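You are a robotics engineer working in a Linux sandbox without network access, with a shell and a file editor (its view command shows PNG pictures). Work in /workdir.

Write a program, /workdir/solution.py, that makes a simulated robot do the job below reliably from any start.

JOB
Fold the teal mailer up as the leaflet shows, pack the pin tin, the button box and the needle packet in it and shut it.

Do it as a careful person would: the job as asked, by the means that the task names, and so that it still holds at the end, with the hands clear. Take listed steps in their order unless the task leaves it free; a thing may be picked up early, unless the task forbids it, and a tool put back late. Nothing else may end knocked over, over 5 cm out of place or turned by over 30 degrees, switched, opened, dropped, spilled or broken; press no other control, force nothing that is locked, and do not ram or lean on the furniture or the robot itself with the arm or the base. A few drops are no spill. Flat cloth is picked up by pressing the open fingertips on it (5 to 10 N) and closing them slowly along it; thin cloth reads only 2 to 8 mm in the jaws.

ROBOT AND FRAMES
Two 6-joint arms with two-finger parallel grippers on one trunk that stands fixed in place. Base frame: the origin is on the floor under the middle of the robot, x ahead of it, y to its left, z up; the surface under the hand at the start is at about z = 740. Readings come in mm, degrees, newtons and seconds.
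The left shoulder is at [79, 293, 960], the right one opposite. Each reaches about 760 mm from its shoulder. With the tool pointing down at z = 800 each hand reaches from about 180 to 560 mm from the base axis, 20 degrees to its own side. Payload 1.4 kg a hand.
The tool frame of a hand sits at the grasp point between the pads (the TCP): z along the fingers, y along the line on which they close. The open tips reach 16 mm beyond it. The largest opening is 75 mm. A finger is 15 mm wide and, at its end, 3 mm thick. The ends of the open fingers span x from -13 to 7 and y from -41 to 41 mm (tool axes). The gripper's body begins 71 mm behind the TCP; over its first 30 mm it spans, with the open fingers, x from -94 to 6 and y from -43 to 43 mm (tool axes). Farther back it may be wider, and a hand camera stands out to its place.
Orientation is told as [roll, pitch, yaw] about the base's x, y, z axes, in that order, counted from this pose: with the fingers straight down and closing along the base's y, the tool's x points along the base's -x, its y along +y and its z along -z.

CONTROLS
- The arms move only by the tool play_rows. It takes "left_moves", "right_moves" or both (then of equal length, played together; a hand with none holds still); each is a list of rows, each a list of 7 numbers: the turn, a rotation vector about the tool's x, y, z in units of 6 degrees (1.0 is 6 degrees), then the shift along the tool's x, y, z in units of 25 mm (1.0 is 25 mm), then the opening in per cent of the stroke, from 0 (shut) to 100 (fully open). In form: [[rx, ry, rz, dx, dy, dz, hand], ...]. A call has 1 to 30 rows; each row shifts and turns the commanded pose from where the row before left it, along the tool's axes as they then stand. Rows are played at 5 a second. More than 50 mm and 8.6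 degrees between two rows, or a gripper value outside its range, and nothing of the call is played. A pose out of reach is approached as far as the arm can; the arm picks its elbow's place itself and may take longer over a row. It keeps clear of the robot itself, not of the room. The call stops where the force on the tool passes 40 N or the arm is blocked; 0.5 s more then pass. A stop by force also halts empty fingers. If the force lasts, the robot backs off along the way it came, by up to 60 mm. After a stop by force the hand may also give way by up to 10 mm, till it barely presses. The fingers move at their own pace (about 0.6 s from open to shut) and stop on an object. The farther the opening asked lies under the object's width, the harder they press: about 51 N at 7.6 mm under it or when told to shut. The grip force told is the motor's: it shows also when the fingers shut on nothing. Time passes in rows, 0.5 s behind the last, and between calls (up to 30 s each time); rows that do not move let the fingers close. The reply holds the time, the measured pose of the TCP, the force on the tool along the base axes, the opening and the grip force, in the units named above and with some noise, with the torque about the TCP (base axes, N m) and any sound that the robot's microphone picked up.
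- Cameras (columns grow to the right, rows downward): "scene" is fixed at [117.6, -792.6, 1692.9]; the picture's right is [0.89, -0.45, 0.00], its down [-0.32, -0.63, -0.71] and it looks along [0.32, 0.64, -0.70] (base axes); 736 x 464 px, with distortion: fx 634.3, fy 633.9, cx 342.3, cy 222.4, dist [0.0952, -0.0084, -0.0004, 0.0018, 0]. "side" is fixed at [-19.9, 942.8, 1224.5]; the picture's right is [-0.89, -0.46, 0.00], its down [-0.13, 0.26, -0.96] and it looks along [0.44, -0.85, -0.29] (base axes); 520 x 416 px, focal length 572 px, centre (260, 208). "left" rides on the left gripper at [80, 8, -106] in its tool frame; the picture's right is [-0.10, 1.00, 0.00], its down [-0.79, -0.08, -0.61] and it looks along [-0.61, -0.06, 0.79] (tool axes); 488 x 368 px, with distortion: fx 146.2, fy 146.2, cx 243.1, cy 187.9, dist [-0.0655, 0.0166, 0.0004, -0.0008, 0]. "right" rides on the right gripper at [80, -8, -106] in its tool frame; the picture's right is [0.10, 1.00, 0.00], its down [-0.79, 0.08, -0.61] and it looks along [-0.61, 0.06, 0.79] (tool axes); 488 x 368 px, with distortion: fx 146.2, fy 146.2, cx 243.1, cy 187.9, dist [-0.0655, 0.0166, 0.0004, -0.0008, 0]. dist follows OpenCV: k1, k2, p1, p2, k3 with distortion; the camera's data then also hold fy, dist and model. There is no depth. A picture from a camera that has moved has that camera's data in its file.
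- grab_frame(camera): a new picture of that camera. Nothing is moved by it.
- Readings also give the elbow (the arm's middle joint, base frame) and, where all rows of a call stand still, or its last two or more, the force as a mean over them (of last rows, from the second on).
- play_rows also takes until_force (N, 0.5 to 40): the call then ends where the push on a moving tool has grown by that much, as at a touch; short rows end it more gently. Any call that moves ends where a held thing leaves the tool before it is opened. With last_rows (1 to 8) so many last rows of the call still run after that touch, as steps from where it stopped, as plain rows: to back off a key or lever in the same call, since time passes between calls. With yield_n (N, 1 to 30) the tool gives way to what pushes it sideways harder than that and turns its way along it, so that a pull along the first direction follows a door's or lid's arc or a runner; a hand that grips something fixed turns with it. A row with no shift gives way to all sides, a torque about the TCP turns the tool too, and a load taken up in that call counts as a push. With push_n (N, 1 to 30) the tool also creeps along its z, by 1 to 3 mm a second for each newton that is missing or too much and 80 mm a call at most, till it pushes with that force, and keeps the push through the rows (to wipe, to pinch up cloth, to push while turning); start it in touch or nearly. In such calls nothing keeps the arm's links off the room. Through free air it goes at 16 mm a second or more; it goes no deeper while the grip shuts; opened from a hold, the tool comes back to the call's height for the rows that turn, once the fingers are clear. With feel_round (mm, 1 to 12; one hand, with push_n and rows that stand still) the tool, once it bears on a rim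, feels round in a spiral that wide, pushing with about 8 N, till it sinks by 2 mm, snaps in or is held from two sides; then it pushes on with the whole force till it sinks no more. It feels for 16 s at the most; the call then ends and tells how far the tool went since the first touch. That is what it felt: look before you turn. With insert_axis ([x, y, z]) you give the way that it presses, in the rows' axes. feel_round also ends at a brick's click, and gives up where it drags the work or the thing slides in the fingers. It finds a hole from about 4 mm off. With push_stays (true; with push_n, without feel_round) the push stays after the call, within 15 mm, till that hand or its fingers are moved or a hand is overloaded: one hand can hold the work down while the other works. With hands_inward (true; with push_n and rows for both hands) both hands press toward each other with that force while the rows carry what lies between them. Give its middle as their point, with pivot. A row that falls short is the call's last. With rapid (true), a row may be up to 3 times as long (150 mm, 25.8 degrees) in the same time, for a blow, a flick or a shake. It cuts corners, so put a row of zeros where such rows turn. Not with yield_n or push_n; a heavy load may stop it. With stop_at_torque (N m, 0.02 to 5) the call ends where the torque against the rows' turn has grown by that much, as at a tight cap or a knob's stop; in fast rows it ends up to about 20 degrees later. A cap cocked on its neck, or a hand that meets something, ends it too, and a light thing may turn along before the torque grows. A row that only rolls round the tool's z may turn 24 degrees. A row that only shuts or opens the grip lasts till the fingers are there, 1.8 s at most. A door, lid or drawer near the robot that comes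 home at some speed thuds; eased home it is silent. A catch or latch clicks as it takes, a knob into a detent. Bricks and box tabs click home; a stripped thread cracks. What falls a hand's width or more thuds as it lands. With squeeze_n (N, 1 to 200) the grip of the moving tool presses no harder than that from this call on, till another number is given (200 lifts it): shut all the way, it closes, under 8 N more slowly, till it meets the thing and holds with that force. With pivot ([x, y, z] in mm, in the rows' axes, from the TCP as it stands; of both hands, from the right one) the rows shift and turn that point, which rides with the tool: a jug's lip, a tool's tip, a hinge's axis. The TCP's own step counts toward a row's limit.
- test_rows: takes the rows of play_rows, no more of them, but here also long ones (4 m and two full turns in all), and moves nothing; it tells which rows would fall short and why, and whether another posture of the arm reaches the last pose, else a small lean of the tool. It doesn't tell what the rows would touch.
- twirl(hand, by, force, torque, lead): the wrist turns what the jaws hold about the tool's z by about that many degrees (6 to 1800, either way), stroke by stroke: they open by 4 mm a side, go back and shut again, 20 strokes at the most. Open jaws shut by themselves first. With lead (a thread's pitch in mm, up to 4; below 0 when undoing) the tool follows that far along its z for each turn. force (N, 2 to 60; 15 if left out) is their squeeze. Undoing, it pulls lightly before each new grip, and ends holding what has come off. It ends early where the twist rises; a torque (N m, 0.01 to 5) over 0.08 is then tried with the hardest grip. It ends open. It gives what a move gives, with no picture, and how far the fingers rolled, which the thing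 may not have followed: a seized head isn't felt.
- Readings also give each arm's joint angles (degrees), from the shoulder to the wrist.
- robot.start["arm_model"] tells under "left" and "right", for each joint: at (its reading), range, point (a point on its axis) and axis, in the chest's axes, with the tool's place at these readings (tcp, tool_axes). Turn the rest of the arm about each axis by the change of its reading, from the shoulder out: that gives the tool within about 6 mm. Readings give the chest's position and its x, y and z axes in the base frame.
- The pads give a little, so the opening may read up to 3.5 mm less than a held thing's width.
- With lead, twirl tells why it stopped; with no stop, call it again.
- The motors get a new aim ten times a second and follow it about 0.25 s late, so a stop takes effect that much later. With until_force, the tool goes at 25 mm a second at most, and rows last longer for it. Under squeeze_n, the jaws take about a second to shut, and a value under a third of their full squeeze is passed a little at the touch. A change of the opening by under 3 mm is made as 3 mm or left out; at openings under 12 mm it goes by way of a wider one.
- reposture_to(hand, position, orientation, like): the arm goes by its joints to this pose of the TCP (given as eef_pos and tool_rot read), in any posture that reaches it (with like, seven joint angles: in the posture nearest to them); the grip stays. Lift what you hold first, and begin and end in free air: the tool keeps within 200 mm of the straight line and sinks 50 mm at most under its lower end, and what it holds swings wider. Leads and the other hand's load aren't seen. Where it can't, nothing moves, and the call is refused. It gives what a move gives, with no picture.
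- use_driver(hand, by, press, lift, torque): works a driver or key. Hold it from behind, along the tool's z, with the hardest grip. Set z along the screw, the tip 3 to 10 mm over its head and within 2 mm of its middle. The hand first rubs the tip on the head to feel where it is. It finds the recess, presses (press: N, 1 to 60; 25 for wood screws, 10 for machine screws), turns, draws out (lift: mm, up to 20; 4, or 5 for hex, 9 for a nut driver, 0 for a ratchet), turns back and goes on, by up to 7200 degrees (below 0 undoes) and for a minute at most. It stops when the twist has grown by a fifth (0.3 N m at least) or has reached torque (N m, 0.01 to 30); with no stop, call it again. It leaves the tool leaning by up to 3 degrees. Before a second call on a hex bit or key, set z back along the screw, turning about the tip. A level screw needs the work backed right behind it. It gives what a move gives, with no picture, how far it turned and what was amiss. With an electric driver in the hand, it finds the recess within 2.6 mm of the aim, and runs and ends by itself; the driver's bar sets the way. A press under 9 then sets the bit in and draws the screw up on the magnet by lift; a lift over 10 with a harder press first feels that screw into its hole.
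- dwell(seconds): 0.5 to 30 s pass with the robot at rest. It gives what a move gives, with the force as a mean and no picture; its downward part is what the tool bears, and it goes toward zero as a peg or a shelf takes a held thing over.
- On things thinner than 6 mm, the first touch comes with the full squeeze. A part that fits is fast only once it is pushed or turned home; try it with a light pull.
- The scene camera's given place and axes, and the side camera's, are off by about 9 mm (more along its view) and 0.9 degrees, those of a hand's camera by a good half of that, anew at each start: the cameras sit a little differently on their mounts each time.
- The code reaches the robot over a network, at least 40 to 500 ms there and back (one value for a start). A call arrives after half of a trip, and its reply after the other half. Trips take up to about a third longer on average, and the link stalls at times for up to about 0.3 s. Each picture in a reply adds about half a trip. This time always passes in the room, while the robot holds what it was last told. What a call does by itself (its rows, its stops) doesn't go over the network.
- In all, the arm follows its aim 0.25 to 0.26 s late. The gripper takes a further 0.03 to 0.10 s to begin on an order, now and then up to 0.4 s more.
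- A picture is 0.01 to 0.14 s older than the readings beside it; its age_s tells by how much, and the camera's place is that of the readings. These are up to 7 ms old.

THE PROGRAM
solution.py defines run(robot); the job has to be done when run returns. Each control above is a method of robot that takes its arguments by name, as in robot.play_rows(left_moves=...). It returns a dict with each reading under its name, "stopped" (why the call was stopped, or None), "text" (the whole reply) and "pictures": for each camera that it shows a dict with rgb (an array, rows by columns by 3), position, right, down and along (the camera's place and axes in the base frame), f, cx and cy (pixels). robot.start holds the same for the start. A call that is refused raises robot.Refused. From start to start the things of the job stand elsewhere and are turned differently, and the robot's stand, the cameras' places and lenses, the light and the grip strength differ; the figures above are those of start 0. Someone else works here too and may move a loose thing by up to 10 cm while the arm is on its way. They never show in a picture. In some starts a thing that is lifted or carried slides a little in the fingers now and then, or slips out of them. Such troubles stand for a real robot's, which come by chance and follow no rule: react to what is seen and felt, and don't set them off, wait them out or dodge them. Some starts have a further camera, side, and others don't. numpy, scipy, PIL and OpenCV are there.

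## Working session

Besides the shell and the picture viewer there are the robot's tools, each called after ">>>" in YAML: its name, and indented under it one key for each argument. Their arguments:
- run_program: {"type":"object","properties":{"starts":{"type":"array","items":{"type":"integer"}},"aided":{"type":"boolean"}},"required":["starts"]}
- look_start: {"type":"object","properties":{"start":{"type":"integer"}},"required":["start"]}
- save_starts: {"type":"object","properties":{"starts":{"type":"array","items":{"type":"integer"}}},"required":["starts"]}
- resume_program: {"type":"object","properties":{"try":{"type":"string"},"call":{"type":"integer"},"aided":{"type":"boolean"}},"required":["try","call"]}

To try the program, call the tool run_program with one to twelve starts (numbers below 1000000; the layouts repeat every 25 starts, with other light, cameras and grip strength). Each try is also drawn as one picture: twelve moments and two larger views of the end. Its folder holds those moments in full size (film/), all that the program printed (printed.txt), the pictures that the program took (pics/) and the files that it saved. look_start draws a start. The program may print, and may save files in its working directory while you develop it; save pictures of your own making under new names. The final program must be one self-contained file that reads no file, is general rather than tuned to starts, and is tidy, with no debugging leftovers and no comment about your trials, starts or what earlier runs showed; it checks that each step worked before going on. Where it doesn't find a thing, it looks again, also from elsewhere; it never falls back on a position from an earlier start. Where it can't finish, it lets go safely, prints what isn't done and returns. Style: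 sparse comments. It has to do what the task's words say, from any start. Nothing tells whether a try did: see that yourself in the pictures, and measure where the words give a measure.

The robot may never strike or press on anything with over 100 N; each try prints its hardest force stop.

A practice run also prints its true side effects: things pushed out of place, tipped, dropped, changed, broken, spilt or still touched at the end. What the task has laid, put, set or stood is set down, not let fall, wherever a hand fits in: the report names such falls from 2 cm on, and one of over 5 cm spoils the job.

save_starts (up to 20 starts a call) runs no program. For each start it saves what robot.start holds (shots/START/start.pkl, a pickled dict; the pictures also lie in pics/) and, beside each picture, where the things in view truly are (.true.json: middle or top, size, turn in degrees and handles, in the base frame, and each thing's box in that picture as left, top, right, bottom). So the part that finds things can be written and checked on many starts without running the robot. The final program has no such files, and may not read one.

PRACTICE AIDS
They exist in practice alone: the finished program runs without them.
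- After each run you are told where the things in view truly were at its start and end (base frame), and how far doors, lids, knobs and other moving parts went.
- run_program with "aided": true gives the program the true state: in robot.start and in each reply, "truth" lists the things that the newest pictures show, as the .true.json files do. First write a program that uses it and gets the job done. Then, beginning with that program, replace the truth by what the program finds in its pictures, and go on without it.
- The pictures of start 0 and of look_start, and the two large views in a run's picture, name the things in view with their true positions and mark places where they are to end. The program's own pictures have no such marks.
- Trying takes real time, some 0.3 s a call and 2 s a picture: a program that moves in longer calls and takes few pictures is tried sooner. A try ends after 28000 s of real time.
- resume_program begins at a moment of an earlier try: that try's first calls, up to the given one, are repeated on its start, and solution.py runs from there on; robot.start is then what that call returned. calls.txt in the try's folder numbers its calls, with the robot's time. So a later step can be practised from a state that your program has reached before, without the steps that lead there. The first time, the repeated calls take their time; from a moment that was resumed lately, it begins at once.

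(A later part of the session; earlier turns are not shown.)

```bash
cd /workdir; cat src/c_shapes.py src/d_vision.py
```

```text
# ---------------------------------------------------------------- shapes

def arc(x, y, radius, start, end):
    return [(x + radius * c, y + radius * s) for c, s in zip(*cos_sin(np.linspace(start, end, 5)))]


def blank_panels():
    """For each panel of the flat blank: parent, a point on its crease, the crease's axis, outline."""
    def symmetric(half):
        return np.r_[half, np.multiply(half, (-1, 1))[::-1]]

    panels = {
        "floor": (None, None, None, symmetric([(78.3, -46.5), (78.3, 46.5)])),
        "front": ("floor", -46.5 * Y, -X, symmetric(arc(0, -101.5, 10.6, 80, 0) + [(75, -101.5), (75, -46.5)])),
        "back": ("floor", 46.5 * Y, X, symmetric([(75, 46.5), (75, 101.5)])),
        "lid": ("back", 101.5 * Y, X, symmetric([(67, 101.5), (67, 191.3)])),
        "tuck": ("lid", 191.3 * Y, X, symmetric([(62.5, 191.3)] + arc(40.5, 218, 22, 0, 90))),
    }
    ear = np.array([(75, 50), (114, 50), (117.2, 53.5), (117.2, 83.5), (92, 98.6), (75, 99.2)])
    for side in (1, -1):
        for name, parent, outline in (
                ("front ear", "front", ear * (1, -1)),
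                ("back ear", "back", ear),
                ("outer wall", "floor", [(78.3, -48), (133.4, -48), (133.4, 48), (78.3, 48)]),
                ("wall top", ("outer wall", side), [(133.4, -43.9), (140.2, -43.9), (140.2, 43.9), (133.4, 43.9)]),
                ("inner wall", ("wall top", side), [(140.2, -43.9), (193, -41), (193, 41), (140.2, 43.9)]),
                ("wing", "lid", [(67, 103.5), (80, 107), (95, 118.5), (105, 129), (113, 143), (113, 169), (67, 185)])):
            panels[name, side] = (parent, side * outline[0][0] * X, -side * Y, np.multiply(outline, (side, 1)))
    return panels


PANELS = blank_panels()
SLOT = {name: 5 + i for i, name in enumerate(PANELS) if i}
FLAPS = [name for name in PANELS if name == "tuck" or name[0].endswith(("ear", "wing"))]

CREASE_RANGES = np.transpose([(-48, 135) if name in FLAPS else (-60, 92) if name == "lid" else (-2, 100) for name in SLOT])


class Shape:
    """Faces on rigid parts. A state is x, y, z, yaw, two tilts and any crease angles."""

    def __init__(self, colour, faces):
        self.colour = colour
        outlines = [np.concatenate([np.linspace(a, b, 1 + int(np.linalg.norm(b - a) / 5), endpoint=False)
                                    for a, b in zip(corners, np.roll(corners, -1, 0))]) for _, corners in faces]
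        counts = [len(outline) for outline in outlines]
        self.local = np.pad(np.concatenate(outlines), ((0, 0), (0, 1)), constant_values=1)
        self.part = np.repeat([part for part, _ in faces], counts)
        self.faces = np.split(np.arange(sum(counts)), np.cumsum(counts)[:-1])
        self.next = np.concatenate([np.roll(face, -1) for face in self.faces])

    def frames(self, state):
        return [placement(state)]

    def bounded(self, state):
        return state

    def points(self, state, chosen=slice(None)):
        return np.einsum("nij,nj->ni", np.array(self.frames(state))[self.part[chosen], :3], self.local[chosen])

    def likeness(self, state, view):
        evidence = view.evidence[self.colour]
        return cv2.sumElems(cv2.bitwise_and(evidence, evidence, mask=view.render(self, state)[0]))[0]


class Mailer(Shape):
    MAP_ORIGIN = 250

    def __init__(self):
        faces, self.map = [], np.full((2 * self.MAP_ORIGIN,) * 2, 255, np.uint8)
        for part, (*_, outline) in enumerate(PANELS.values()):
            corners = np.pad(outline[::int(np.sign(cv2.contourArea(outline.astype(np.float32), True)))], ((0, 0), (0, 1)))
            faces += [(part, corners + Z * CARD / 2), (part, corners[::-1] - Z * CARD / 2)]
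            cv2.fillPoly(self.map, [np.round(outline[:, ::-1] + self.MAP_ORIGIN).astype(np.int32)], part)
        super().__init__("teal", faces)
        self.filling = [np.pad(8.0 * np.argwhere(self.map[::8, ::8] == part) - self.MAP_ORIGIN, ((0, 0), (0, 1)))
                        for part in range(len(PANELS))]
        along = (self.local[self.next] - self.local)[:, :3]
        on_flap = np.isin(self.part, [SLOT[name] - 5 for name in FLAPS]) & (self.local[:, 1] != PANELS["tuck"][1][1])
        self.cut = np.flatnonzero(on_flap & (self.local[:, 2] > 0) & (abs(along[:, 0]) > abs(along[:, 1])))
        self.cut_middles = np.c_[self.local[self.cut, :2] + along[self.cut, :2] / 2, np.tile([0, 1], (len(self.cut), 1))]
        self.cut_areas = np.cross(along[self.cut], Z) * CARD

    def likeness(self, state, view):
        """Also counts the flaps' cut edges, whose brown flutes stand out where teal lies behind teal."""
        frames, eye = np.array(self.frames(state)), view.camera[:3, 3]
        points = np.einsum("nij,nj->ni", frames[self.part[self.cut], :3], self.cut_middles)
        areas = np.einsum("nij,nj->ni", frames[self.part[self.cut], :3, :3], self.cut_areas)
        sizes = (areas * (eye - points)).sum(1).clip(0) * view.lens["f"] ** 2 / np.linalg.norm(eye - points, axis=1) ** 3
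        local = np.array([apply(inv(frame), np.r_[points, [eye]]) for frame in frames])
        rays = local[:, -1:] - local[:, :-1]
        share = -local[:, :-1, 2:] / (rays[..., 2:] + 1e-9)
        i, j = np.moveaxis((local[:, :-1] + share * rays + self.MAP_ORIGIN)[..., :2].clip(0, len(self.map) - 1).astype(int), -1, 0)
        hidden = ((self.map[i, j] == np.arange(len(frames))[:, None]) & (abs(share[..., 0] - 0.51) < 0.49)).any(0)
        return super().likeness(state, view) + 5 * (sizes * ~hidden) @ sample(view.flutes, view.project(points)[None])[0]

    def frames(self, state):
        frames = {"floor": placement(state)}
        for name, slot in SLOT.items():
            parent, point, axis, _ = PANELS[name]
            frames[name] = frames[parent] @ turn(axis * state[slot], point)
        return list(frames.values())

    def bounded(self, state):
        return np.r_[state[:6], state[6:].clip(*CREASE_RANGES)]

    def frame(self, state, name):
        return self.frames(state)[list(PANELS).index(name)]

    def cloud(self, state):
        return np.vstack([self.points(state)] + [apply(*pair) for pair in zip(self.frames(state), self.filling)])


class Item(Shape):
    HEIGHT = 16.0

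    def __init__(self, name, colour, length, width, place):
        self.name, self.length, self.width, self.place = name, length, width, place
        top = np.array([[1, 1, 1], [-1, 1, 1], [-1, -1, 1], [1, -1, 1]]) * [length, width, self.HEIGHT] / 2
        foot = top * [1, 1, -1]
        sides = [np.array([top[i - 1], foot[i - 1], foot[i], top[i]]) for i in range(4)]
        super().__init__(colour, [(0, corners) for corners in [top] + sides])
        self.state = None


def finger_shape(width):
    faces = []
    for side in (1, -1):
        edge = [[6.3, side * (width / 2 + out), z] for out, z in ((0, 12.4), (1.5, 12.4), (6.3, -15), (15, -36), (0, -36))]
        pad = [[x, side * width / 2, z] for x, z in ((6.3, 12.4), (6.3, -36), (-41.6, -36), (-18.4, 0.5), (-7, 12.4))]
        faces += [(0, np.array(edge[::-side])), (0, np.array(pad[::-side]))]
    return Shape("dark", faces)


def placement(state):
    return pose(state[:3], [state[4], state[5], 0]) @ turn(Z * state[3])


def state_of(T):
    yaw = np.degrees(np.arctan2(T[1, 0] - T[0, 1], T[0, 0] + T[1, 1]))
    return np.r_[T[:3, 3], yaw, rotvec_of(T @ turn(-Z * yaw))[:2]]


def flat_state(x, y, yaw):
    return np.r_[x, y, TABLE + CARD / 2, yaw, np.zeros(2 + len(SLOT))]


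def creased(state, angles):
    state = state.copy()
    state[[SLOT[name] for name in angles]] = list(angles.values())
    return state


MAILER = Mailer()
FLAT = np.zeros(6 + len(SLOT))


# ---------------------------------------------------------------- vision

def chroma(rgb):
    scale = rgb.max(-1) + 10
    return (rgb[..., 0] - rgb[..., 1]) / scale, (rgb[..., 1] - rgb[..., 2]) / scale


def sample(image, pixels):
    pixels = pixels.astype(np.float32)
    return cv2.remap(image, pixels[..., 0], pixels[..., 1], cv2.INTER_LINEAR)


class View:
    """A hand camera's picture. Its evidence is 1 on a colour, -1 on bare wood and 0 elsewhere."""

    def __init__(self, arm, picture):
        self.arm, self.lens, self.joints, self.reading = arm, picture, arm.joints, arm.reading
        self.rgb = picture["rgb"].astype(np.float32)
        self.camera = self.camera_with(arm.errors)
        smooth = cv2.GaussianBlur(self.rgb, (0, 0), 0.7)
        red, yellow = chroma(smooth)
        self.yellowness = yellow
        teal = (red < -0.13) & (abs(yellow - 0.07) < 0.19)
        wood = (red > 0.04) & (yellow > 0.11) & (yellow < 0.35)
        dark = (smooth[..., 0] < 0.42 * np.median(smooth[wood | (red == red.max())][:, 0])) & (red > -0.06) & (yellow > -0.1)
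        wood &= ~dark
        masks = {"teal": teal, "dark": dark, "red": (red > 0.42) & (yellow < 0.15), "blue": yellow < -0.17,
                 "yellow": (yellow > 0.38) & (abs(red - 0.19) < 0.17)}
        ridges = (cv2.morphologyEx(red, cv2.MORPH_TOPHAT, np.ones((7, 7))) / 0.2).clip(0, 1)
        self.flutes = cv2.GaussianBlur(ridges - np.float32(0.3) * teal, (0, 0), 0.8)
        self.evidence = {colour: np.float32(mask) - (~mask & (wood | teal)) for colour, mask in masks.items()}

    def camera_with(self, errors):
        return self.arm.corrected(self.reading, self.joints, errors) @ self.arm.mount @ pose(errors[6:9], errors[9:12])

    def project(self, points):
        local = apply(inv(self.camera), points)
        x, y = np.moveaxis(local[..., :2] / np.maximum(local[..., 2:], 5), -1, 0)
        k1, k2, p1, p2, k3 = self.lens.get("dist", np.zeros(5))
        r = np.minimum(x * x + y * y, 9)
        gain = 1 + r * (k1 + r * (k2 + r * k3))
        x, y = x * gain + 2 * p1 * x * y + p2 * (r + 2 * x * x), y * gain + p1 * (r + 2 * y * y) + 2 * p2 * x * y
        focal = self.lens["f"], self.lens.get("fy", self.lens["f"])
        return np.clip(np.stack([x, y], -1) * focal + (self.lens["cx"], self.lens["cy"]), -3000, 3000)

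    def render(self, shape, state):
        """Mask of the shape, its outline pixels and the indices of those that face the camera."""
        pixels = self.project(shape.points(state))
        mask = np.zeros(self.rgb.shape[:2], np.uint8)
        facing = [face for face in shape.faces if cv2.contourArea(pixels[face].astype(np.float32), True) < 0]
        for face in facing:
            cv2.fillPoly(mask, [np.round(pixels[face] * 16).astype(np.int32)], 1, shift=4)
        return mask, pixels, np.concatenate(facing + [np.zeros(0, int)])

    def edges(self, shape, state, reach):
        """Silhouette points, their outward normals and how far out the picture's edge lies (nan if unseen)."""
        mask, pixels, chosen = self.render(shape, state)
        along = pixels[shape.next[chosen]] - pixels[chosen]
        length = np.linalg.norm(along, axis=1, keepdims=True) + 1e-9
        middle, normals = pixels[chosen] + along / 2, along[:, ::-1] * (-1, 1) / length
        framed = (middle > 4).all(1) & (middle < np.array(mask.shape[::-1]) - 5).all(1)
        keep = framed & (length[:, 0] > 0.8) & (np.linalg.norm(shape.points(state, chosen) - self.camera[:3, 3], axis=1) > 95)
        if keep.any():
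            keep &= sample(mask, middle[:, None] + normals[:, None] * [[2], [4]]).sum(1) == 0
        chosen, middle, normals = chosen[keep], middle[keep], normals[keep]
        if not len(chosen):
            return chosen, normals, np.zeros(0)
        offsets, half = np.arange(-reach - 2.5, reach + 2.6, 0.5), 5
        lines = middle[:, None] + normals[:, None] * offsets[:, None]
        evidence, rgb = sample(self.evidence[shape.colour], lines), sample(self.rgb, lines)
        windows = np.lib.stride_tricks.sliding_window_view(rgb, 2 * half + 1, axis=1)
        contrast = windows[..., 0] - windows[..., -1]
        cover = np.einsum("nkcw,nkc->nkw", windows - windows[..., -1:], contrast) / ((contrast**2).sum(-1) + 1)[..., None]
        shift = (np.clip(cover, 0, 1).sum(-1) - half - 0.5) / 2
        crossing = (evidence[:, :-2 * half] > 0.6) & (evidence[:, 2 * half:] < -0.6) & (abs(shift) < 0.6)
        gaps = np.where(crossing, offsets[half:-half] + shift, np.inf)
        gaps = gaps[np.arange(len(gaps)), abs(gaps).argmin(1)]
        hidden = (abs(evidence[:, [len(offsets) // 2 - half, len(offsets) // 2 + half]]) < 0.3).any(1)
        return chosen, normals, np.where(np.isinf(gaps) & hidden, np.nan, gaps)


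def overlap(shape, state, views):
    return sum(shape.likeness(state, view) for view in views)


def climb(shape, state, steps, views, scales=(1, 0.5, 0.25), least_gain=0):
    """Coarse search for the state that covers most of the shape's colour."""
    best = overlap(shape, state, views)
    moves = np.eye(len(state))[list(steps)] * np.array(list(steps.values()))[:, None]
    for scale in scales:
        for _ in range(8):
            before = best
            for move in np.r_[moves, -moves] * scale:
                moved = shape.bounded(state + move)
                score = overlap(shape, moved, views)
                if score > best + least_gain:
                    best, state = score, moved
            if best == before:
                break
    return best, state


def scan(state, name, hope, views):
    """The state with the best angle for one flap; where the pictures tell nothing, that is the one hoped for."""
    def score(angle):
        return overlap(MAILER, creased(state, {name: angle}), views) - 8 * np.log1p(((angle - hope) / 15) ** 2)

    rough = max(range(-48, 135, 4), key=score)
    return creased(state, {name: max(range(rough - 3, rough + 4), key=score)})


class Fit:
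    """Least-squares match of a shape's silhouette to the pictures' edges, under a prior."""

    def __init__(self, shape, state, spread, views, prior=None, reaches=(9, 6, 4, 3, 2, 2)):
        prior = state if prior is None else prior
        free = np.flatnonzero(spread)
        stiffness = np.diag(spread[free] ** -2.0)
        self.state, self.camera = state.copy(), views[0].camera
        for reach in reaches:
            rows, gaps = [], []
            for view in views:
                chosen, normals, seen = view.edges(shape, self.state, reach)
                ends = np.r_[chosen, shape.next[chosen]]
                motion = slopes(lambda s: view.project(shape.points(s, ends)), self.state, free)
                rows.append(np.einsum("enik,ni->nk", motion.reshape(2, -1, 2, len(free)), normals) / 2)
                gaps.append(seen)
            rows, gaps = np.concatenate(rows), np.concatenate(gaps)
            found = np.isfinite(gaps)
            rows, misses, noise = rows[found], np.zeros(found.sum()), max(0.5, reach / 4)
            for _ in range(5):
                weighted = rows.T / (noise**2 + misses**2) / 3
                self.information = weighted @ rows + stiffness
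                change = np.linalg.solve(self.information,
                                         weighted @ gaps[found] + stiffness @ (prior - self.state)[free])
                misses = gaps[found] - rows @ change
            self.state[free] += change
            self.state = shape.bounded(self.state)
        self.matched = int((abs(misses) < 1.5).sum())
        self.quality = self.matched / max(1, (~np.isnan(gaps)).sum())


GRID = np.stack(np.meshgrid(np.arange(60, 960, 4.0), np.arange(-760, 520, 4.0), [TABLE], indexing="ij"), -1)[:, :, 0]


def blobs(view, colour, height):
    """Middle and area of each patch of a colour, as if it lay at this height over the table."""
    seen = sample(view.evidence[colour], view.project(GRID + Z * height)) > 0.5
    count, labels = cv2.connectedComponents(cv2.morphologyEx(seen.astype(np.uint8), cv2.MORPH_CLOSE, np.ones((3, 3))))
    return sorted(((16.0 * (labels == i).sum(), *GRID[labels == i].mean(0)[:2]) for i in range(1, count)), reverse=True)


def top_view(views, images, height=0):
    """One layer on the grid for each picture, masked where it doesn't show that place."""
    layers = []
    for view, image in zip(views, images):
        pixels, rays = view.project(GRID + Z * height), apply(inv(view.camera), GRID)
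        seen = (pixels > 2).all(-1) & (pixels < np.array(image.shape[::-1]) - 3).all(-1)
        seen &= (rays[..., 2] > 0.45 * np.linalg.norm(rays, axis=-1)) & (sample(view.evidence["dark"], pixels) < 0.5)
        layers.append(np.ma.array(sample(image, pixels), mask=~seen))
    return np.ma.array(layers)


def find_table(views, blank):
    """Limits of the free table top: near edge, leaflet (for each y of the grid), left end and reels."""
    xs, ys = GRID[:, 0, 0], GRID[0, :, 1]
    x, y = apply(placement(blank), 45 * Y)[:2]
    wood = top_view(views, [-view.evidence["teal"] for view in views])
    tint = top_view(views, [view.yellowness for view in views])
    around = np.hypot(GRID[..., 0] - x, GRID[..., 1] - y) < 230
    for layer, bare in zip(tint, wood):
        layer -= np.ma.median(layer[around & (bare.filled(0) > 0.9)])
    tint, wood = np.ma.median(tint, axis=0), wood.mean(0).filled(0)
    covered = sum((top_view(views, [view.evidence[colour] for view in views], 8) > 0.5).mean(0).filled(0)
                  for colour in ("red", "yellow", "blue"))
    covered = cv2.dilate(np.uint8((covered > 0.3) & (GRID[..., 1] > y)), np.ones((5, 5))) > 0
    covered |= cKDTree(MAILER.cloud(blank)).query(GRID)[0] < 14

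    def step(profile, places, low, high):
        rise = np.convolve(profile, np.repeat([1, -1], 4), "same")
        return places[np.where((places > low) & (places < high), rise, -np.inf).argmax()] - 2

    tint = np.ma.array(tint.clip(-0.1, 0), mask=tint.mask | covered)
    near = step(np.ma.median(tint[:, abs(ys - y) < 300], axis=1).filled(-0.1), xs, 110, x)
    rows = (xs > near + 20) & (xs < near + 340)
    left_end = step(-np.ma.median(tint[rows], axis=0).filled(-0.1), ys, y + 150, 450)
    blocked = ~covered & ((wood < 0.5) | (tint.filled(-1) < -0.09))
    right_end = ys[(blocked[rows].mean(0) > 0.2) & (ys < y - 130) | (ys == ys[0])].max() + 24
    blocked &= (GRID[..., 0] > x + 130) & (ys > right_end) & (ys < left_end - 15)
    far = np.where(binary_opening(blocked, np.ones((4, 4))), GRID[..., 0], xs[-1]).min(0) - 6
    return near, minimum_filter1d(far, 9), left_end, right_end


def find_item(item, views, table):
    """State of an item that lies on a part of the grid, or None."""
    votes = top_view(views, [view.evidence[item.colour] for view in views], 12) > 0.5
    density = cv2.blur(votes.mean(0).filled(0) * table, (7, 7))
    i, j = np.unravel_index(density.argmax(), density.shape)
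    views = [view for view, seen in zip(views, votes.filled(False)) if seen[i - 3:i + 4, j - 3:j + 4].sum() > 20]
    if not views:
        return None
    views = sorted(views, key=lambda view: np.linalg.norm(view.camera[:3, 3] - GRID[i, j]))[:3]
    starts = [np.r_[GRID[i, j] + Z * item.HEIGHT / 2, yaw, 0, 0] for yaw in (0, 45, 90, 135)]
    rough = max((climb(item, s, {0: 6, 1: 6, 3: 15}, views) for s in starts), key=lambda t: t[0])[1]
    fit = Fit(item, rough, np.array([10, 10, 0, 15, 0, 0]), views, reaches=(4, 3, 2, 2))
    return fit.state if fit.matched > 10 and fit.quality > 0.5 else None


def find_blank(view):
    """Rough state of the flat blank from one picture, or None."""
    patches = blobs(view, "teal", 0)
    if not patches or patches[0][0] < 30000:
        return None
    starts = [flat_state(*(patches[0][1:] - apply(turn(Z * yaw), 45 * Y)[:2]), yaw) for yaw in range(0, 360, 20)]
    tries = sorted((climb(MAILER, s, {0: 24, 1: 24, 3: 10}, [view], [1]) for s in starts), key=lambda t: -t[0])
    return max((climb(MAILER, s, {0: 12, 1: 12, 3: 5}, [view]) for _, s in tries[:5]), key=lambda t: t[0])[1]


def find_fingertips(arm, views):
    """Where the middle of the open fingertips lies in the camera's frame, or None."""
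    mount = arm.mount @ pose(arm.errors[6:9], arm.errors[9:12])
    views = [copy.copy(view) for view in views]
    for view in views:
        view.camera = mount
    fit = Fit(finger_shape(arm.width), np.zeros(6), np.array([5, 5, 5, 0.3, 0.3, 0.3]), views)
    return apply(inv(mount) @ placement(fit.state), TIP) if fit.matched > 20 * len(views) else None


def calibrate(arms, sightings):
    """Joint offsets and camera mounts from sightings (view, fit, rest) of the flat blank.

    Sightings with the same `rest` saw the blank in the same place. Returns its last place.
    """
    x = np.r_[arms[0].errors, arms[1].errors, np.zeros(3 + 3 * sightings[-1][2])]
    for _, fit, rest in sightings:
        x[36 + 3 * rest:][:3] = fit.state[[0, 1, 3]]
    spread = np.r_[2 * [0.5, 0.5, 0.5, 3, 2, 3, 4, 4, 7, 0.4, 0.4, 0.4, 2, 2, 2, 0.4, 0.4, 0.2], np.full(len(x) - 36, 1e4)]
    for attempt in range(5):
        information, pull = np.diag(spread**-2.0), -x / spread**2
        for view, fit, rest in sightings:
            def miss(v):
                state = state_of(fit.camera @ inv(view.camera_with(v)) @ placement(flat_state(*v[18:])))
                return wrap(state - fit.state[:6])

            slots = np.r_[18 * arms.index(view.arm) + np.arange(18), 36 + 3 * rest + np.arange(3)]
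            error, rows = miss(x[slots]), slopes(miss, x[slots])
            weight = np.linalg.inv(np.linalg.inv(fit.information) + 0.12**2 * rows[:, :6] @ rows[:, :6].T)
            if attempt > 1:
                weight /= 1 + (error @ weight @ error / 30) ** 2
            information[np.ix_(slots, slots)] += rows.T @ weight @ rows
            pull[slots] -= rows.T @ weight @ error
        for i, arm in enumerate(arms):
            def tip_miss(v):
                return apply(inv(arm.mount @ pose(v[:3], v[3:])), TIP) - arm.tip_in_camera

            if arm.tip_in_camera is not None:
                slots = 18 * i + np.arange(6, 12)
                rows = slopes(tip_miss, x[slots])
                information[np.ix_(slots, slots)] += rows.T @ rows / 0.5**2
                pull[slots] -= rows.T @ tip_miss(x[slots]) / 0.5**2
        x += np.linalg.solve(information, pull)
    for arm, errors in zip(arms, (x[:18], x[18:36])):
        arm.errors, arm.base = errors, arm.base_with(errors)
    for view, *_ in sightings:
        view.camera = view.camera_with(view.arm.errors)
    return flat_state(*x[-3:])
```

```bash
cd /workdir; cat src/f_poses.py src/g_bench.py
```

```text
# ---------------------------------------------------------------- hand poses in the mailer's frame

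WALL, LID, TUCK = 55.0, 89.8, 48.7
LID_REACH = 67.0  # from the lid's crease to the fingertips that hold it
CORNER = np.array([7.0, 0.0, 16.0])


def across_crease(origin, outward, out, height, leaning, sideways=0, at=TIP):
    """Pose in the upright plane across a long crease, with the wrist leaning outward."""
    c, s = cos_sin(leaning)
    return tool(origin + outward * out + Z * height, -Z * c - outward * s, X, np.zeros(3)) @ turn(-Y * sideways) @ pose(-at)


def behind(out, height, leaning):
    return across_crease(46.5 * Y, Y, out, height, leaning, 10, CORNER)


def before(out, height, leaning):
    return across_crease(25 * X - 46.5 * Y, -Y, out, height, leaning)


def tuck_lift_path(overlap):
    """A fingertip that bears on the tuck's edge takes it up by friction."""
    path = [behind(WALL + LID + TUCK + 3 - overlap, height, 0) for height in (-4.5, -1.5)]
    for rise, leaning in ((8, 8), (18, 22), (30, 35), (45, 45), (60, 48), (75, 48)):
        (out, height), angle = chain_end([WALL, LID, TUCK - overlap], rise * np.array([0.48, 0.39, 0.13]))
        path.append(behind(out + 3, height - 1.5, leaning))
    return path


def lid_grip(back, slope, reach=LID_REACH):
    return behind(*chain_end([WALL, reach], [back, slope - back])[0], 90 - slope)


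def lid_push(back):
    """The held lid drives the back wall; a slight pull keeps the two from buckling while they are in line."""
    c, s = cos_sin(back)
    slope = np.interp(back, [5, 40, 100, 135], [27, 37, 62, 75])
    return lid_grip(back, slope, LID_REACH + 2 * (back < 90)), np.array([0, -s, c])


def front_grip(angle, reach=30):
    return before(*np.multiply(reach, cos_sin(angle)), 90 - angle)


def front_push(angle):
    c, s = cos_sin(angle)
    return before(44 * c + 3 * s, 44 * s - 3 * c, 52), np.array([0, s, c])


def wall_grip(side, leaning=50):
    return tool([26 * side, -46.5, 35], lean(leaning * side, 0), side * X)


def ear_push(wall, side, angle):
    """Shut fingers that touch an ear's outer face, and the way they push."""
    def late(first, last):
        return np.interp(angle, [60, 120], [first, last])

    name = (wall + " ear", side)
    frame = MAILER.frame(creased(FLAT, {wall: 90 if wall == "front" else late(88, 78), name: angle}), name)
    if wall == "front":
        T = tool(apply(frame, [105 * side, -46.5 - late(20, 16), 0]), lean(52 * side, late(0, 12)), side * X)
    else:  # low on the ear, or its foot jams on the floor; slim side toward the lid's wing
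        tip = apply(frame, [(108 if angle < 80 else 105) * side, 46.5 + late(11, 16), 0])
        T = tool(tip, lean(32 * side, late(10, -8)), 0.15 * Y - side * X)
    points = apply(inv(frame) @ T, finger_points(0, range(0, 66, 2), 2))
    outline = PANELS[name][3].astype(np.float32)
    depth = max(z for x, y, z in points if cv2.pointPolygonTest(outline, (x, y), False) >= 0)
    return pose(-frame[:3, 2] * (depth + CARD / 2)) @ T, frame[:3, 2]


def back_ear_grip(side, back):
    return tool(apply(turn(X * (back - 90)), [0, -22, 27]) + [75 * side, 46.5, 0], lean(4 * side, 7), Y)


def beside(side, out, y, height, leaning, opening=0, finger=1):
    """Pose over a side flap with the upper (1) or the lower (-1) finger's tip at a point."""
    c, s = np.multiply(finger * (opening / 2 + 1.5), cos_sin(leaning))
    return tool([side * (out + c), y, height - s], lean(side * leaning, 0), Y)


def side_path(side):
    """Poses and openings: the upper finger rolls the inner wall in while the lower one raises the outer."""
    path = []
    for outer, roll, leaning, opening in ((12, 6, 52, 0), (30, 14, 55, 0), (45, 20, 56, 10), (60, 28, 58, 35),
                                          (75, 36, 58, 50), (88, 45, 58, 52)):
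        (out, height), angle = chain_end([55.1, 6.8, 33], [outer, roll / 2, roll / 2])
        c, s = cos_sin(angle)
        y = np.interp(outer, [12, 60], [-10, 18])
        path.append((beside(side, 78.3 + out + 3 * s, y, height - 3 * c, leaning, opening), opening))
    for height, leaning, opening in ((40, 45, 52), (38, 30, 50), (36, 15, 46), (34, 0, 40), (30, 0, 34), (26, 0, 28)):
        path.append((beside(side, 80, 18, height, leaning, opening, -1), opening))
    return path


def astride(side, height, out=75):
    return tool([out * side, 18, height], -Z, Y)


def lid_frame(back, lid):
    return MAILER.frame(creased(FLAT, {"back": back, "lid": lid}), "lid") @ pose(101.5 * Y)


def wing_grip(side, back, lid, angle):
    outward = apply(turn(-side * Y * angle), side * X)
    c, s = cos_sin(20)
    return lid_frame(back, lid) @ tool([67 * side, 50, 0] + 29 * outward, -Y * c - outward * s, -outward)


def tuck_grip(side, back, lid, angle):
    c, s = cos_sin(33)
    return lid_frame(back, lid) @ pose(LID * Y, X * angle) @ tool([12 * side, 28, 0], -Y * c - side * X * s, side * X)


def wedge(side, lift, tilt, opening):
    """Pose with one fingertip on the lid's top, which stands at `lift`, and the other before the tuck."""
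    (c, s), (c_side, s_side) = cos_sin(lift + tilt), cos_sin(30)
    point = apply(lid_frame(90, 90 - lift), [10, LID - 26, -CARD / 2]) - np.array([0, s, c]) * opening / 2
    return tool(point, np.array([-side * s_side, c * c_side, -s * c_side]), side * X)


def wedge_opening(tilt, tuck):
    """The opening at which the second finger bends the tuck to this angle."""
    (c, s), (c_tuck, s_tuck) = cos_sin(tilt), cos_sin(180 - tuck - tilt)
    return (1.5 + (26 * c - 1.5 * s) * s_tuck) / c_tuck + 26 * s + 1.5 * c


def item_grip(yaw, leaning):
    """Pose in an item's frame; at yaw 0 and 180 the fingers close across its width."""
    return turn(Z * yaw) @ tool([0, 0, 3 + 7 * abs(cos_sin(leaning)[1]) - Item.HEIGHT / 2], lean(leaning, 0), X)


def packed_pose(item, height=0):
    """An item over its place on the floor, tilted so that the hand leans away from the near wall."""
    tilt = 13 * np.sign(item.place[1])
    return pose([*item.place, height + (CARD + item.HEIGHT + item.width * abs(cos_sin(tilt)[1])) / 2], X * tilt)


# ---------------------------------------------------------------- the work place

class Bench(Rig):
    """Knows where the mailer and the items are, and moves them about the table."""

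    def __init__(self, robot):
        super().__init__(robot)
        self.box = self.seen_by = self.laid_at = None
        self.expected, self.locked, self.clicks_before = {}, {}, {}
        self.sightings, self.rests = [], 0
        self.items = [Item("pin tin", "red", 56, 34, (-30, -18)), Item("button box", "yellow", 52, 34, (31, -18)),
                      Item("needle packet", "blue", 62, 26, (0, 26))]

    @property
    def frame(self):
        return placement(self.box)

    def angle(self, name):
        return self.box[SLOT[name]]

    def loose_points(self, without=None):
        return np.vstack([np.zeros(3)] + [item.points(item.state) for item in self.items
                                          if item.state is not None and item is not without])

    def things(self, without=None):
        states = [] if self.box is None else [self.box, creased(self.box, self.expected)]
        return cKDTree(np.vstack([self.loose_points(without)] + [MAILER.cloud(state) for state in states]))

    def work(self, arm, poses, *arguments, **options):
        """Moves through poses that are given in the mailer's frame."""
        self.move(arm, self.frame @ np.array(poses), *arguments, **options)

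    def approach(self, arm, poses, step=12):
        self.work(arm, poses, step=step)
        arm.true_up()

    def sight_blank(self, view):
        """Measures the flat blank in a picture and refines the calibration with it."""
        spread = np.r_[30, 30, 20, 10, 4, 4, np.zeros(len(SLOT))]
        for known in (self.box, None):
            rough = find_blank(view) if known is None else climb(MAILER, known, {0: 16, 1: 16, 3: 4}, [view])[1]
            if rough is None:
                return False
            fit = Fit(MAILER, rough, spread, [view], reaches=(14, 9, 6, 4, 3, 2, 2))
            if fit.matched > 90 and fit.quality > 0.8:
                break
        else:
            return False
        if self.sightings and self.sightings[-1][2] == self.rests:
            practised = sum(seen.arm is view.arm for seen, *_ in self.sightings) > 3
            self.rests += np.hypot(*(fit.state - self.box)[:2]) > (15 if practised else 70)
        self.sightings.append((view, fit, self.rests))
        self.box = calibrate(self.arms, self.sightings)
        self.settle()
        return True

    def survey(self):
        """Finds the blank, calibrates both arms on it and maps the table."""
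        views = []
        for arm in self.arms:
            self.travel(arm, self.home_pose(arm), 75)
        for arm in self.arms[::-1]:
            views.append(self.picture(arm))
            self.sight_blank(views[-1])
        for arm in self.arms[::-1]:
            if self.box is None:
                any(map(self.sight_blank, self.glances(arm, around([400, -100, TABLE], 200), 380, arm.aim)))
        if self.box is None:
            raise Setback("the mailer is not to be seen")
        self.middle, self.far = np.clip(self.box[1], -200, 0), np.maximum(self.far, self.box[0] + 170)
        for arm in self.arms[::-1]:
            self.go_home(arm.other)
            for T in self.tour(arm, apply(self.frame, 35 * Y), 330, 5) + [self.home_pose(arm)]:
                self.travel(arm, T)
                views.append(self.picture(arm))
                self.sight_blank(views[-1])
            arm.tip_in_camera = find_fingertips(arm, [view for view in views if view.arm is arm])
        self.box = calibrate(self.arms, self.sightings)
        self.settle()
        for view in views:
            view.camera = view.camera_with(view.arm.errors)
        self.near, self.far, self.left_end, self.right_end = find_table(views, self.box)
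        self.middle = min(self.left_end - 300, 0)
        for item in self.items:
            item.state = find_item(item, views, self.free_top())

    def free_top(self):
        x, y = GRID[..., 0], GRID[..., 1]
        return (x > self.near - 20) & (x < self.far + 30) & (y > self.right_end + 20) & (y < self.left_end + 20)

    def expect(self, angles):
        """Notes how creases should stand after the work that follows."""
        self.expected, self.seen_by = self.expected | angles, None

    def measure(self, views):
        """The mailer's state in these pictures, or None."""
        hoped = creased(self.box, self.expected)
        spread = creased(np.r_[10, 10, 0, 5, 0, 0, np.full(len(SLOT), 1.5)],
                         {"back": 6, "lid": 6} | {name: 4 if name in FLAPS else 12 for name in self.expected}
                         | dict.fromkeys(self.locked, 0))
        steps = {0: 8, 1: 8, 3: 4} | {SLOT[name]: 12 for name in self.expected
                                      if name not in FLAPS and name[0] not in ("wall top", "inner wall")}
        starts = [self.box + share * (hoped - self.box) for share in (1, 0.7, 0.35, 0)[:4 if len(steps) > 3 else 1]]
        if len(views) > 1:
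            starts += [hoped + np.pad([x, y], (0, len(hoped) - 2)) for x in (-70, 0, 70) for y in (-70, 0, 70)]
        tries = [climb(MAILER, start, steps, views, (3, 1, 0.5)[len(views) == 1:], 12) for start in starts]
        best = max(score for score, _ in tries)
        state = next(state for score, state in tries if score > best - 0.005 * abs(best) - 1)
        for reaches in ((9, 6, 4, 3), (3, 2, 2)):
            fit = Fit(MAILER, state, spread, views[-1:], reaches=reaches)
            state = fit.state
            for name in set(FLAPS) & set(self.expected):
                state = scan(state, name, self.expected[name], views)
        return state if fit.matched > 50 and fit.quality > 0.7 else None

    def look(self, arm, like=None):
        """Measures the mailer's place and creases, from further viewpoints if one doesn't do."""
        def edge_on(eye):
            return -0.6 * np.mean([abs(unit(eye - middle) @ normal) for middle, normal in planes] or 0)

        if self.seen_by is arm:
            return
        hoped, views = creased(self.box, self.expected), []
        outline, flaps = MAILER.points(hoped), [name for name in self.expected if name in FLAPS]
        planes = [(outline[MAILER.part == SLOT[name] - 5].mean(0), MAILER.frame(hoped, name)[:3, 2]) for name in flaps]
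        doubtful = np.isin(MAILER.part + 5, [SLOT[name] for name in flaps])
        points = np.r_[outline[::12], outline[doubtful][::2], MAILER.points(self.box)[doubtful][::2]]
        for view in self.glances(arm, points, 260, arm.aim if like is None else self.frame @ like, merit=edge_on):
            views.append(view)
            state = self.measure(views)
            if state is not None:
                for holder in self.arms:
                    if holder.hold is not None:
                        shift = apply(inv(placement(state)) @ holder.pose - holder.hold, TIP)
                        holder.hold = pose(shift * [1, 1, 0]) @ holder.hold
                self.box, self.expected, self.seen_by = state, {}, arm
                return
        raise Setback("the mailer does not look as it should")

    def box_margins(self, cloud, frame, loose):
        points = apply(frame, cloud)
        return np.r_[np.min(self.table_margins(points), 1), loose.query(points, distance_upper_bound=80)[0].min(),
                     frame[0, 3] - self.near - 35] + 5

    def best_place(self, plans, yaw):
        """A place for the mailer with room for plans of (arm, poses, opening, the other hand's pose)."""
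        loose, cloud = cKDTree(self.loose_points()), apply(inv(self.frame), MAILER.points(self.box)[::3])
        here = np.r_[self.box[:2], yaw + wrap(self.box[3] - yaw)]

        def crowding(place):
            frame = placement(flat_state(*place))
            margins = [self.box_margins(cloud, frame, loose)]
            for arm, poses, opening, other in plans:
                other = arm.other.spheres(self.home_pose(arm.other) if other is None else frame @ other, 3)
                margins += [self.margins(arm, frame @ T, opening, other, loose) for T in poses]
            worst = np.min(margins[1:], 0)
            return np.logaddexp.reduce(-np.r_[margins[0], worst, 22] / 7) + ((place[2] - yaw) / 25) ** 2

        start = np.array([max(390, self.near + 60), self.middle, yaw])
        found = minimize(lambda place: crowding(place) + 0.3 * np.sum(((place - here)[:2] / 100) ** 2), start,
                         method="Nelder-Mead", options={"initial_simplex": start + np.r_[[[0, 0, 0]], np.diag([40, 40, 10])],
                                                        "maxfev": 90, "xatol": 3, "fatol": 0.02})
        return found.x, crowding(here) - crowding(found.x)

    def confined(self, place):
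        """The nearest place at which the flat blank keeps clear of everything."""
        points = MAILER.points(flat_state(*place))
        y = place[1] + max(min(0, self.loose_points()[1:, 1].min(initial=self.left_end) - 20 - points[:, 1].max()),
                           self.right_end + 15 - points[:, 1].min())
        ahead = (np.interp(points[:, 1] + y - place[1], GRID[0, :, 1], self.far) - points[:, 0]).min() - 15
        return np.array([place[0] + min(ahead, max(0, 100 - points[:, 0].min(), self.near + 45 - place[0])), y, place[2]])

    def resting_on(self, arm, point):
        """Shut fingers on a point of the blank, leaning as far as the reach asks."""
        toward = (apply(arm.mirror, SHOULDER) - point) * [1, 1, 0]
        leaning = np.interp(np.linalg.norm(toward), [400, 700], [8, 45])
        c, s = cos_sin(leaning)
        return tool(point, -Z * c - unit(toward) * s, toward, CORNER)

    def plan_slide(self, goal):
        """Each fingertip's track for one stroke toward a place, and where that leaves the blank."""
        here = np.r_[self.box[:2], goal[2] + wrap(self.box[3] - goal[2])]
        inside = np.vstack(MAILER.filling)
        inside = inside[cKDTree(MAILER.local[:, :3]).query(inside)[0] > 15] + Z * CARD / 2
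        loose, best = cKDTree(self.loose_points()), None
        for most in (70, 45, 25):
            end = here + (goal - here) * min(1, most / (abs(goal - here)[2] + 1e-6))
            places = [here] + [self.confined(here + t * (end - here)) for t in np.linspace(0, 1, 9)[1:]]
            tracks = np.array([apply(placement(flat_state(*place)), inside) for place in places]).swapaxes(0, 1)
            tracks = tracks[(tracks[..., 0].min(1) > self.near + 18) & (tracks[..., 1].max(1) < self.left_end - 18)]
            pairs = tracks[self.random.integers(len(tracks), size=(600, 2))]
            pairs = pairs[(pairs[:, 0, :, 1] - pairs[:, 1, :, 1]).min(1) > 40]
            levers = np.linalg.norm(pairs[:, 0, 0] - pairs[:, 1, 0], axis=1)
            for pair, lever in list(zip(pairs[levers > 130], levers[levers > 130]))[:80]:
                hands = [[self.resting_on(arm, point) for arm, point in zip(self.arms, points)] for points in zip(*pair[:, ::4])]
                room = min(self.margins(arm, T, 0, arm.other.spheres(other, 0), loose).min()
                           for both in hands for arm, T, other in zip(self.arms, both, both[::-1]))
                score = min(room, 25) + min(lever, 240) / 12 + 0.4 * np.min([T[2, 2] for both in hands for T in both]) * -50
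                if room > 12 and (best is None or score > best[0]):
                    best = score, pair, places[-1]
            if best:
                break
        else:
            raise Setback("no way to slide the blank")
        return dict(zip(self.arms, best[1])), best[2]

    def slide_blank(self, goal):
        """One stroke toward a place, with a fingertip of each hand pressed on the blank."""
        def over(i, height):
            return {arm: raised(self.resting_on(arm, tracks[arm][i]), height) for arm in self.arms}

        def pressing(i):
            ways = {arm: unit(np.gradient(tracks[arm], axis=0)[i] + 1e-6 * X) * (i > 0) for arm in self.arms}
            return {arm: arm.loaded(T, 9 * (0.55 * ways[arm] - Z) + extra[arm], CORNER) for arm, T in over(i, 0).items()}

        tracks, end = self.plan_slide(goal)
        extra = {arm: np.zeros(3) for arm in self.arms}
        for arm, T in over(0, 60).items():
            if self.clearance(arm, [T], 0, self.things()) < 25:
                self.go_home(arm.other)
            self.travel(arm, T, 0)
        self.move_both([over(0, 8)], rest=0)
        self.move_both([over(0, -2)], step=4)
        for stage in ([0], [0], [1, 2], [3, 4], [5, 6], [7, 8], [8]):
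            self.move_both([pressing(i) for i in stage], step=12, rest=0)
            for arm in self.arms:
                lag = (tracks[arm][stage[-1]] - apply(arm.pose, CORNER)) * [1, 1, 0] * (stage[-1] > 0)
                extra[arm] = np.clip(extra[arm] + 0.15 * lag + 0.7 * (arm.force[2] - 10) * Z, -12, 7)
        self.move_both([{arm: raised(arm.pose, height) for arm in self.arms} for height in (1, 10)], step=8, rest=0)
        self.move_both([over(8, 70)])
        self.box, self.rests = flat_state(*end), self.rests + 1

    def find_blank_again(self, arm):
        self.go_home(arm.other)
        if not any(map(self.sight_blank, self.glances(arm, MAILER.points(self.box)[::9], 300, arm.aim))):
            raise Setback("the blank is not to be seen")

    def pin_floor(self, arm, T, force):
        self.travel(arm, self.frame @ raised(T, 70), 0)
        self.approach(arm, raised(T, 8), 20)
        arm.hold = T
        self.press_floor(arm, force)

    def press_floor(self, arm, force):
        self.work(arm, raised(arm.hold, -3), step=5)
        arm.hold, self.seen_by = inv(self.frame) @ arm.pose, None
        self.move(arm, arm.loaded(arm.pose, -force * Z, CORNER), step=6)

    def unpin(self, arm):
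        self.work(arm, arm.hold, step=6, rest=0)
        self.work(arm, raised(arm.hold, 130))
        arm.hold = None

    def grip_card(self, arm):
        self.jaws(arm, 0, rest=4)
        self.check_grip(arm)

    def check_grip(self, arm):
        if not 1 < arm.width < 4.5:
            raise Setback("the fingers do not hold the card")

    def take_wall(self, arm, leaning=50):
        """Holds the front wall, leaning out of the other hand's way; if need be, it first makes room for that."""
        T = wall_grip(arm.side, leaning)
        self.go_home(arm.other)
        self.look(arm, T)
        if leaning > 10 and self.clearance(arm, self.frame @ [T, raised(T, 90)], 30, cKDTree(self.loose_points())) < 5:
            self.take_wall(arm, 10)
            self.hand_over(arm, arm)
            self.look(arm, T)
        T = turn(X * (90 - self.angle("front")) / 2, -46.5 * Y) @ T
        self.travel(arm, self.frame @ raised(T, 90), 30)
        self.approach(arm, T)
        self.grip_card(arm)
        arm.hold = T
        self.bear_down(arm)

    def hand_over(self, holder, taker):
        grip = wall_grip(taker.side)
        self.arrange(holder, [(taker, [grip, raised(grip, 90)], 30, None)], 90)
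        self.let_go(holder)

    def bear_down(self, arm):
        self.move(arm, arm.loaded(self.frame @ arm.hold, -8 * Z), step=6)
        self.seen_by = None

    def let_go(self, arm):
        T, arm.hold, self.seen_by = arm.hold, None, None
        self.work(arm, T, step=6, rest=0)
        self.jaws(arm, 30)
        self.work(arm, [raised(T, 30), pose([70 * arm.side, 0, 80]) @ T])
        self.go_home(arm)

    def carry(self, arm, place):
        """Slides the mailer by the wall that this hand holds."""
        self.go_home(arm.other)
        goal = np.r_[flat_state(*place)[:6], self.box[6:]]
        self.work(arm, arm.hold, step=6, rest=0)
        self.move(arm, [blend(self.frame, placement(goal), t) @ arm.hold for t in np.linspace(0.1, 1, 10)], step=12)
        self.box = goal
        self.bear_down(arm)
        self.check_grip(arm)

    def arrange(self, holder, plans, yaw):
        place, gain = self.best_place(plans + [(holder, [holder.hold], 3, None)], yaw)
        if gain > 0.4:
            self.carry(holder, place)

    def prepare(self, arm, poses, opening, yaw=90):
        """Has the other hand hold the mailer where this one has room for these poses, and looks at it."""
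        holder = arm.other
        if arm.hold is not None:
            self.hand_over(arm, holder)
        if holder.hold is None:
            self.take_wall(holder)
        self.arrange(holder, [(arm, poses, opening, holder.hold)], yaw)
        self.look(arm, poses[0])

    def push(self, arm, legs, force, at=TIP):
        """Follows legs of (pose, direction) and adapts the force. Returns how far the point `at` fell short."""
        legs = [[(self.frame @ T, self.frame[:3, :3] @ way) for T, way in leg] for leg in legs]
        for count, leg in enumerate(legs + 3 * [legs[-1][-1:]], 1):
            self.move(arm, [arm.loaded(T, force * way, at) for T, way in leg], step=8, rest=0)
            T, way = leg[-1]
            lag, give = (apply(T - arm.pose, at)) @ way, apply(arm.loaded(T, way, at) - T, at) @ way
            force = np.clip(force + 0.8 * lag / give, 0, 25)
            if count >= len(legs) and lag < 1:
                break
        return lag
```

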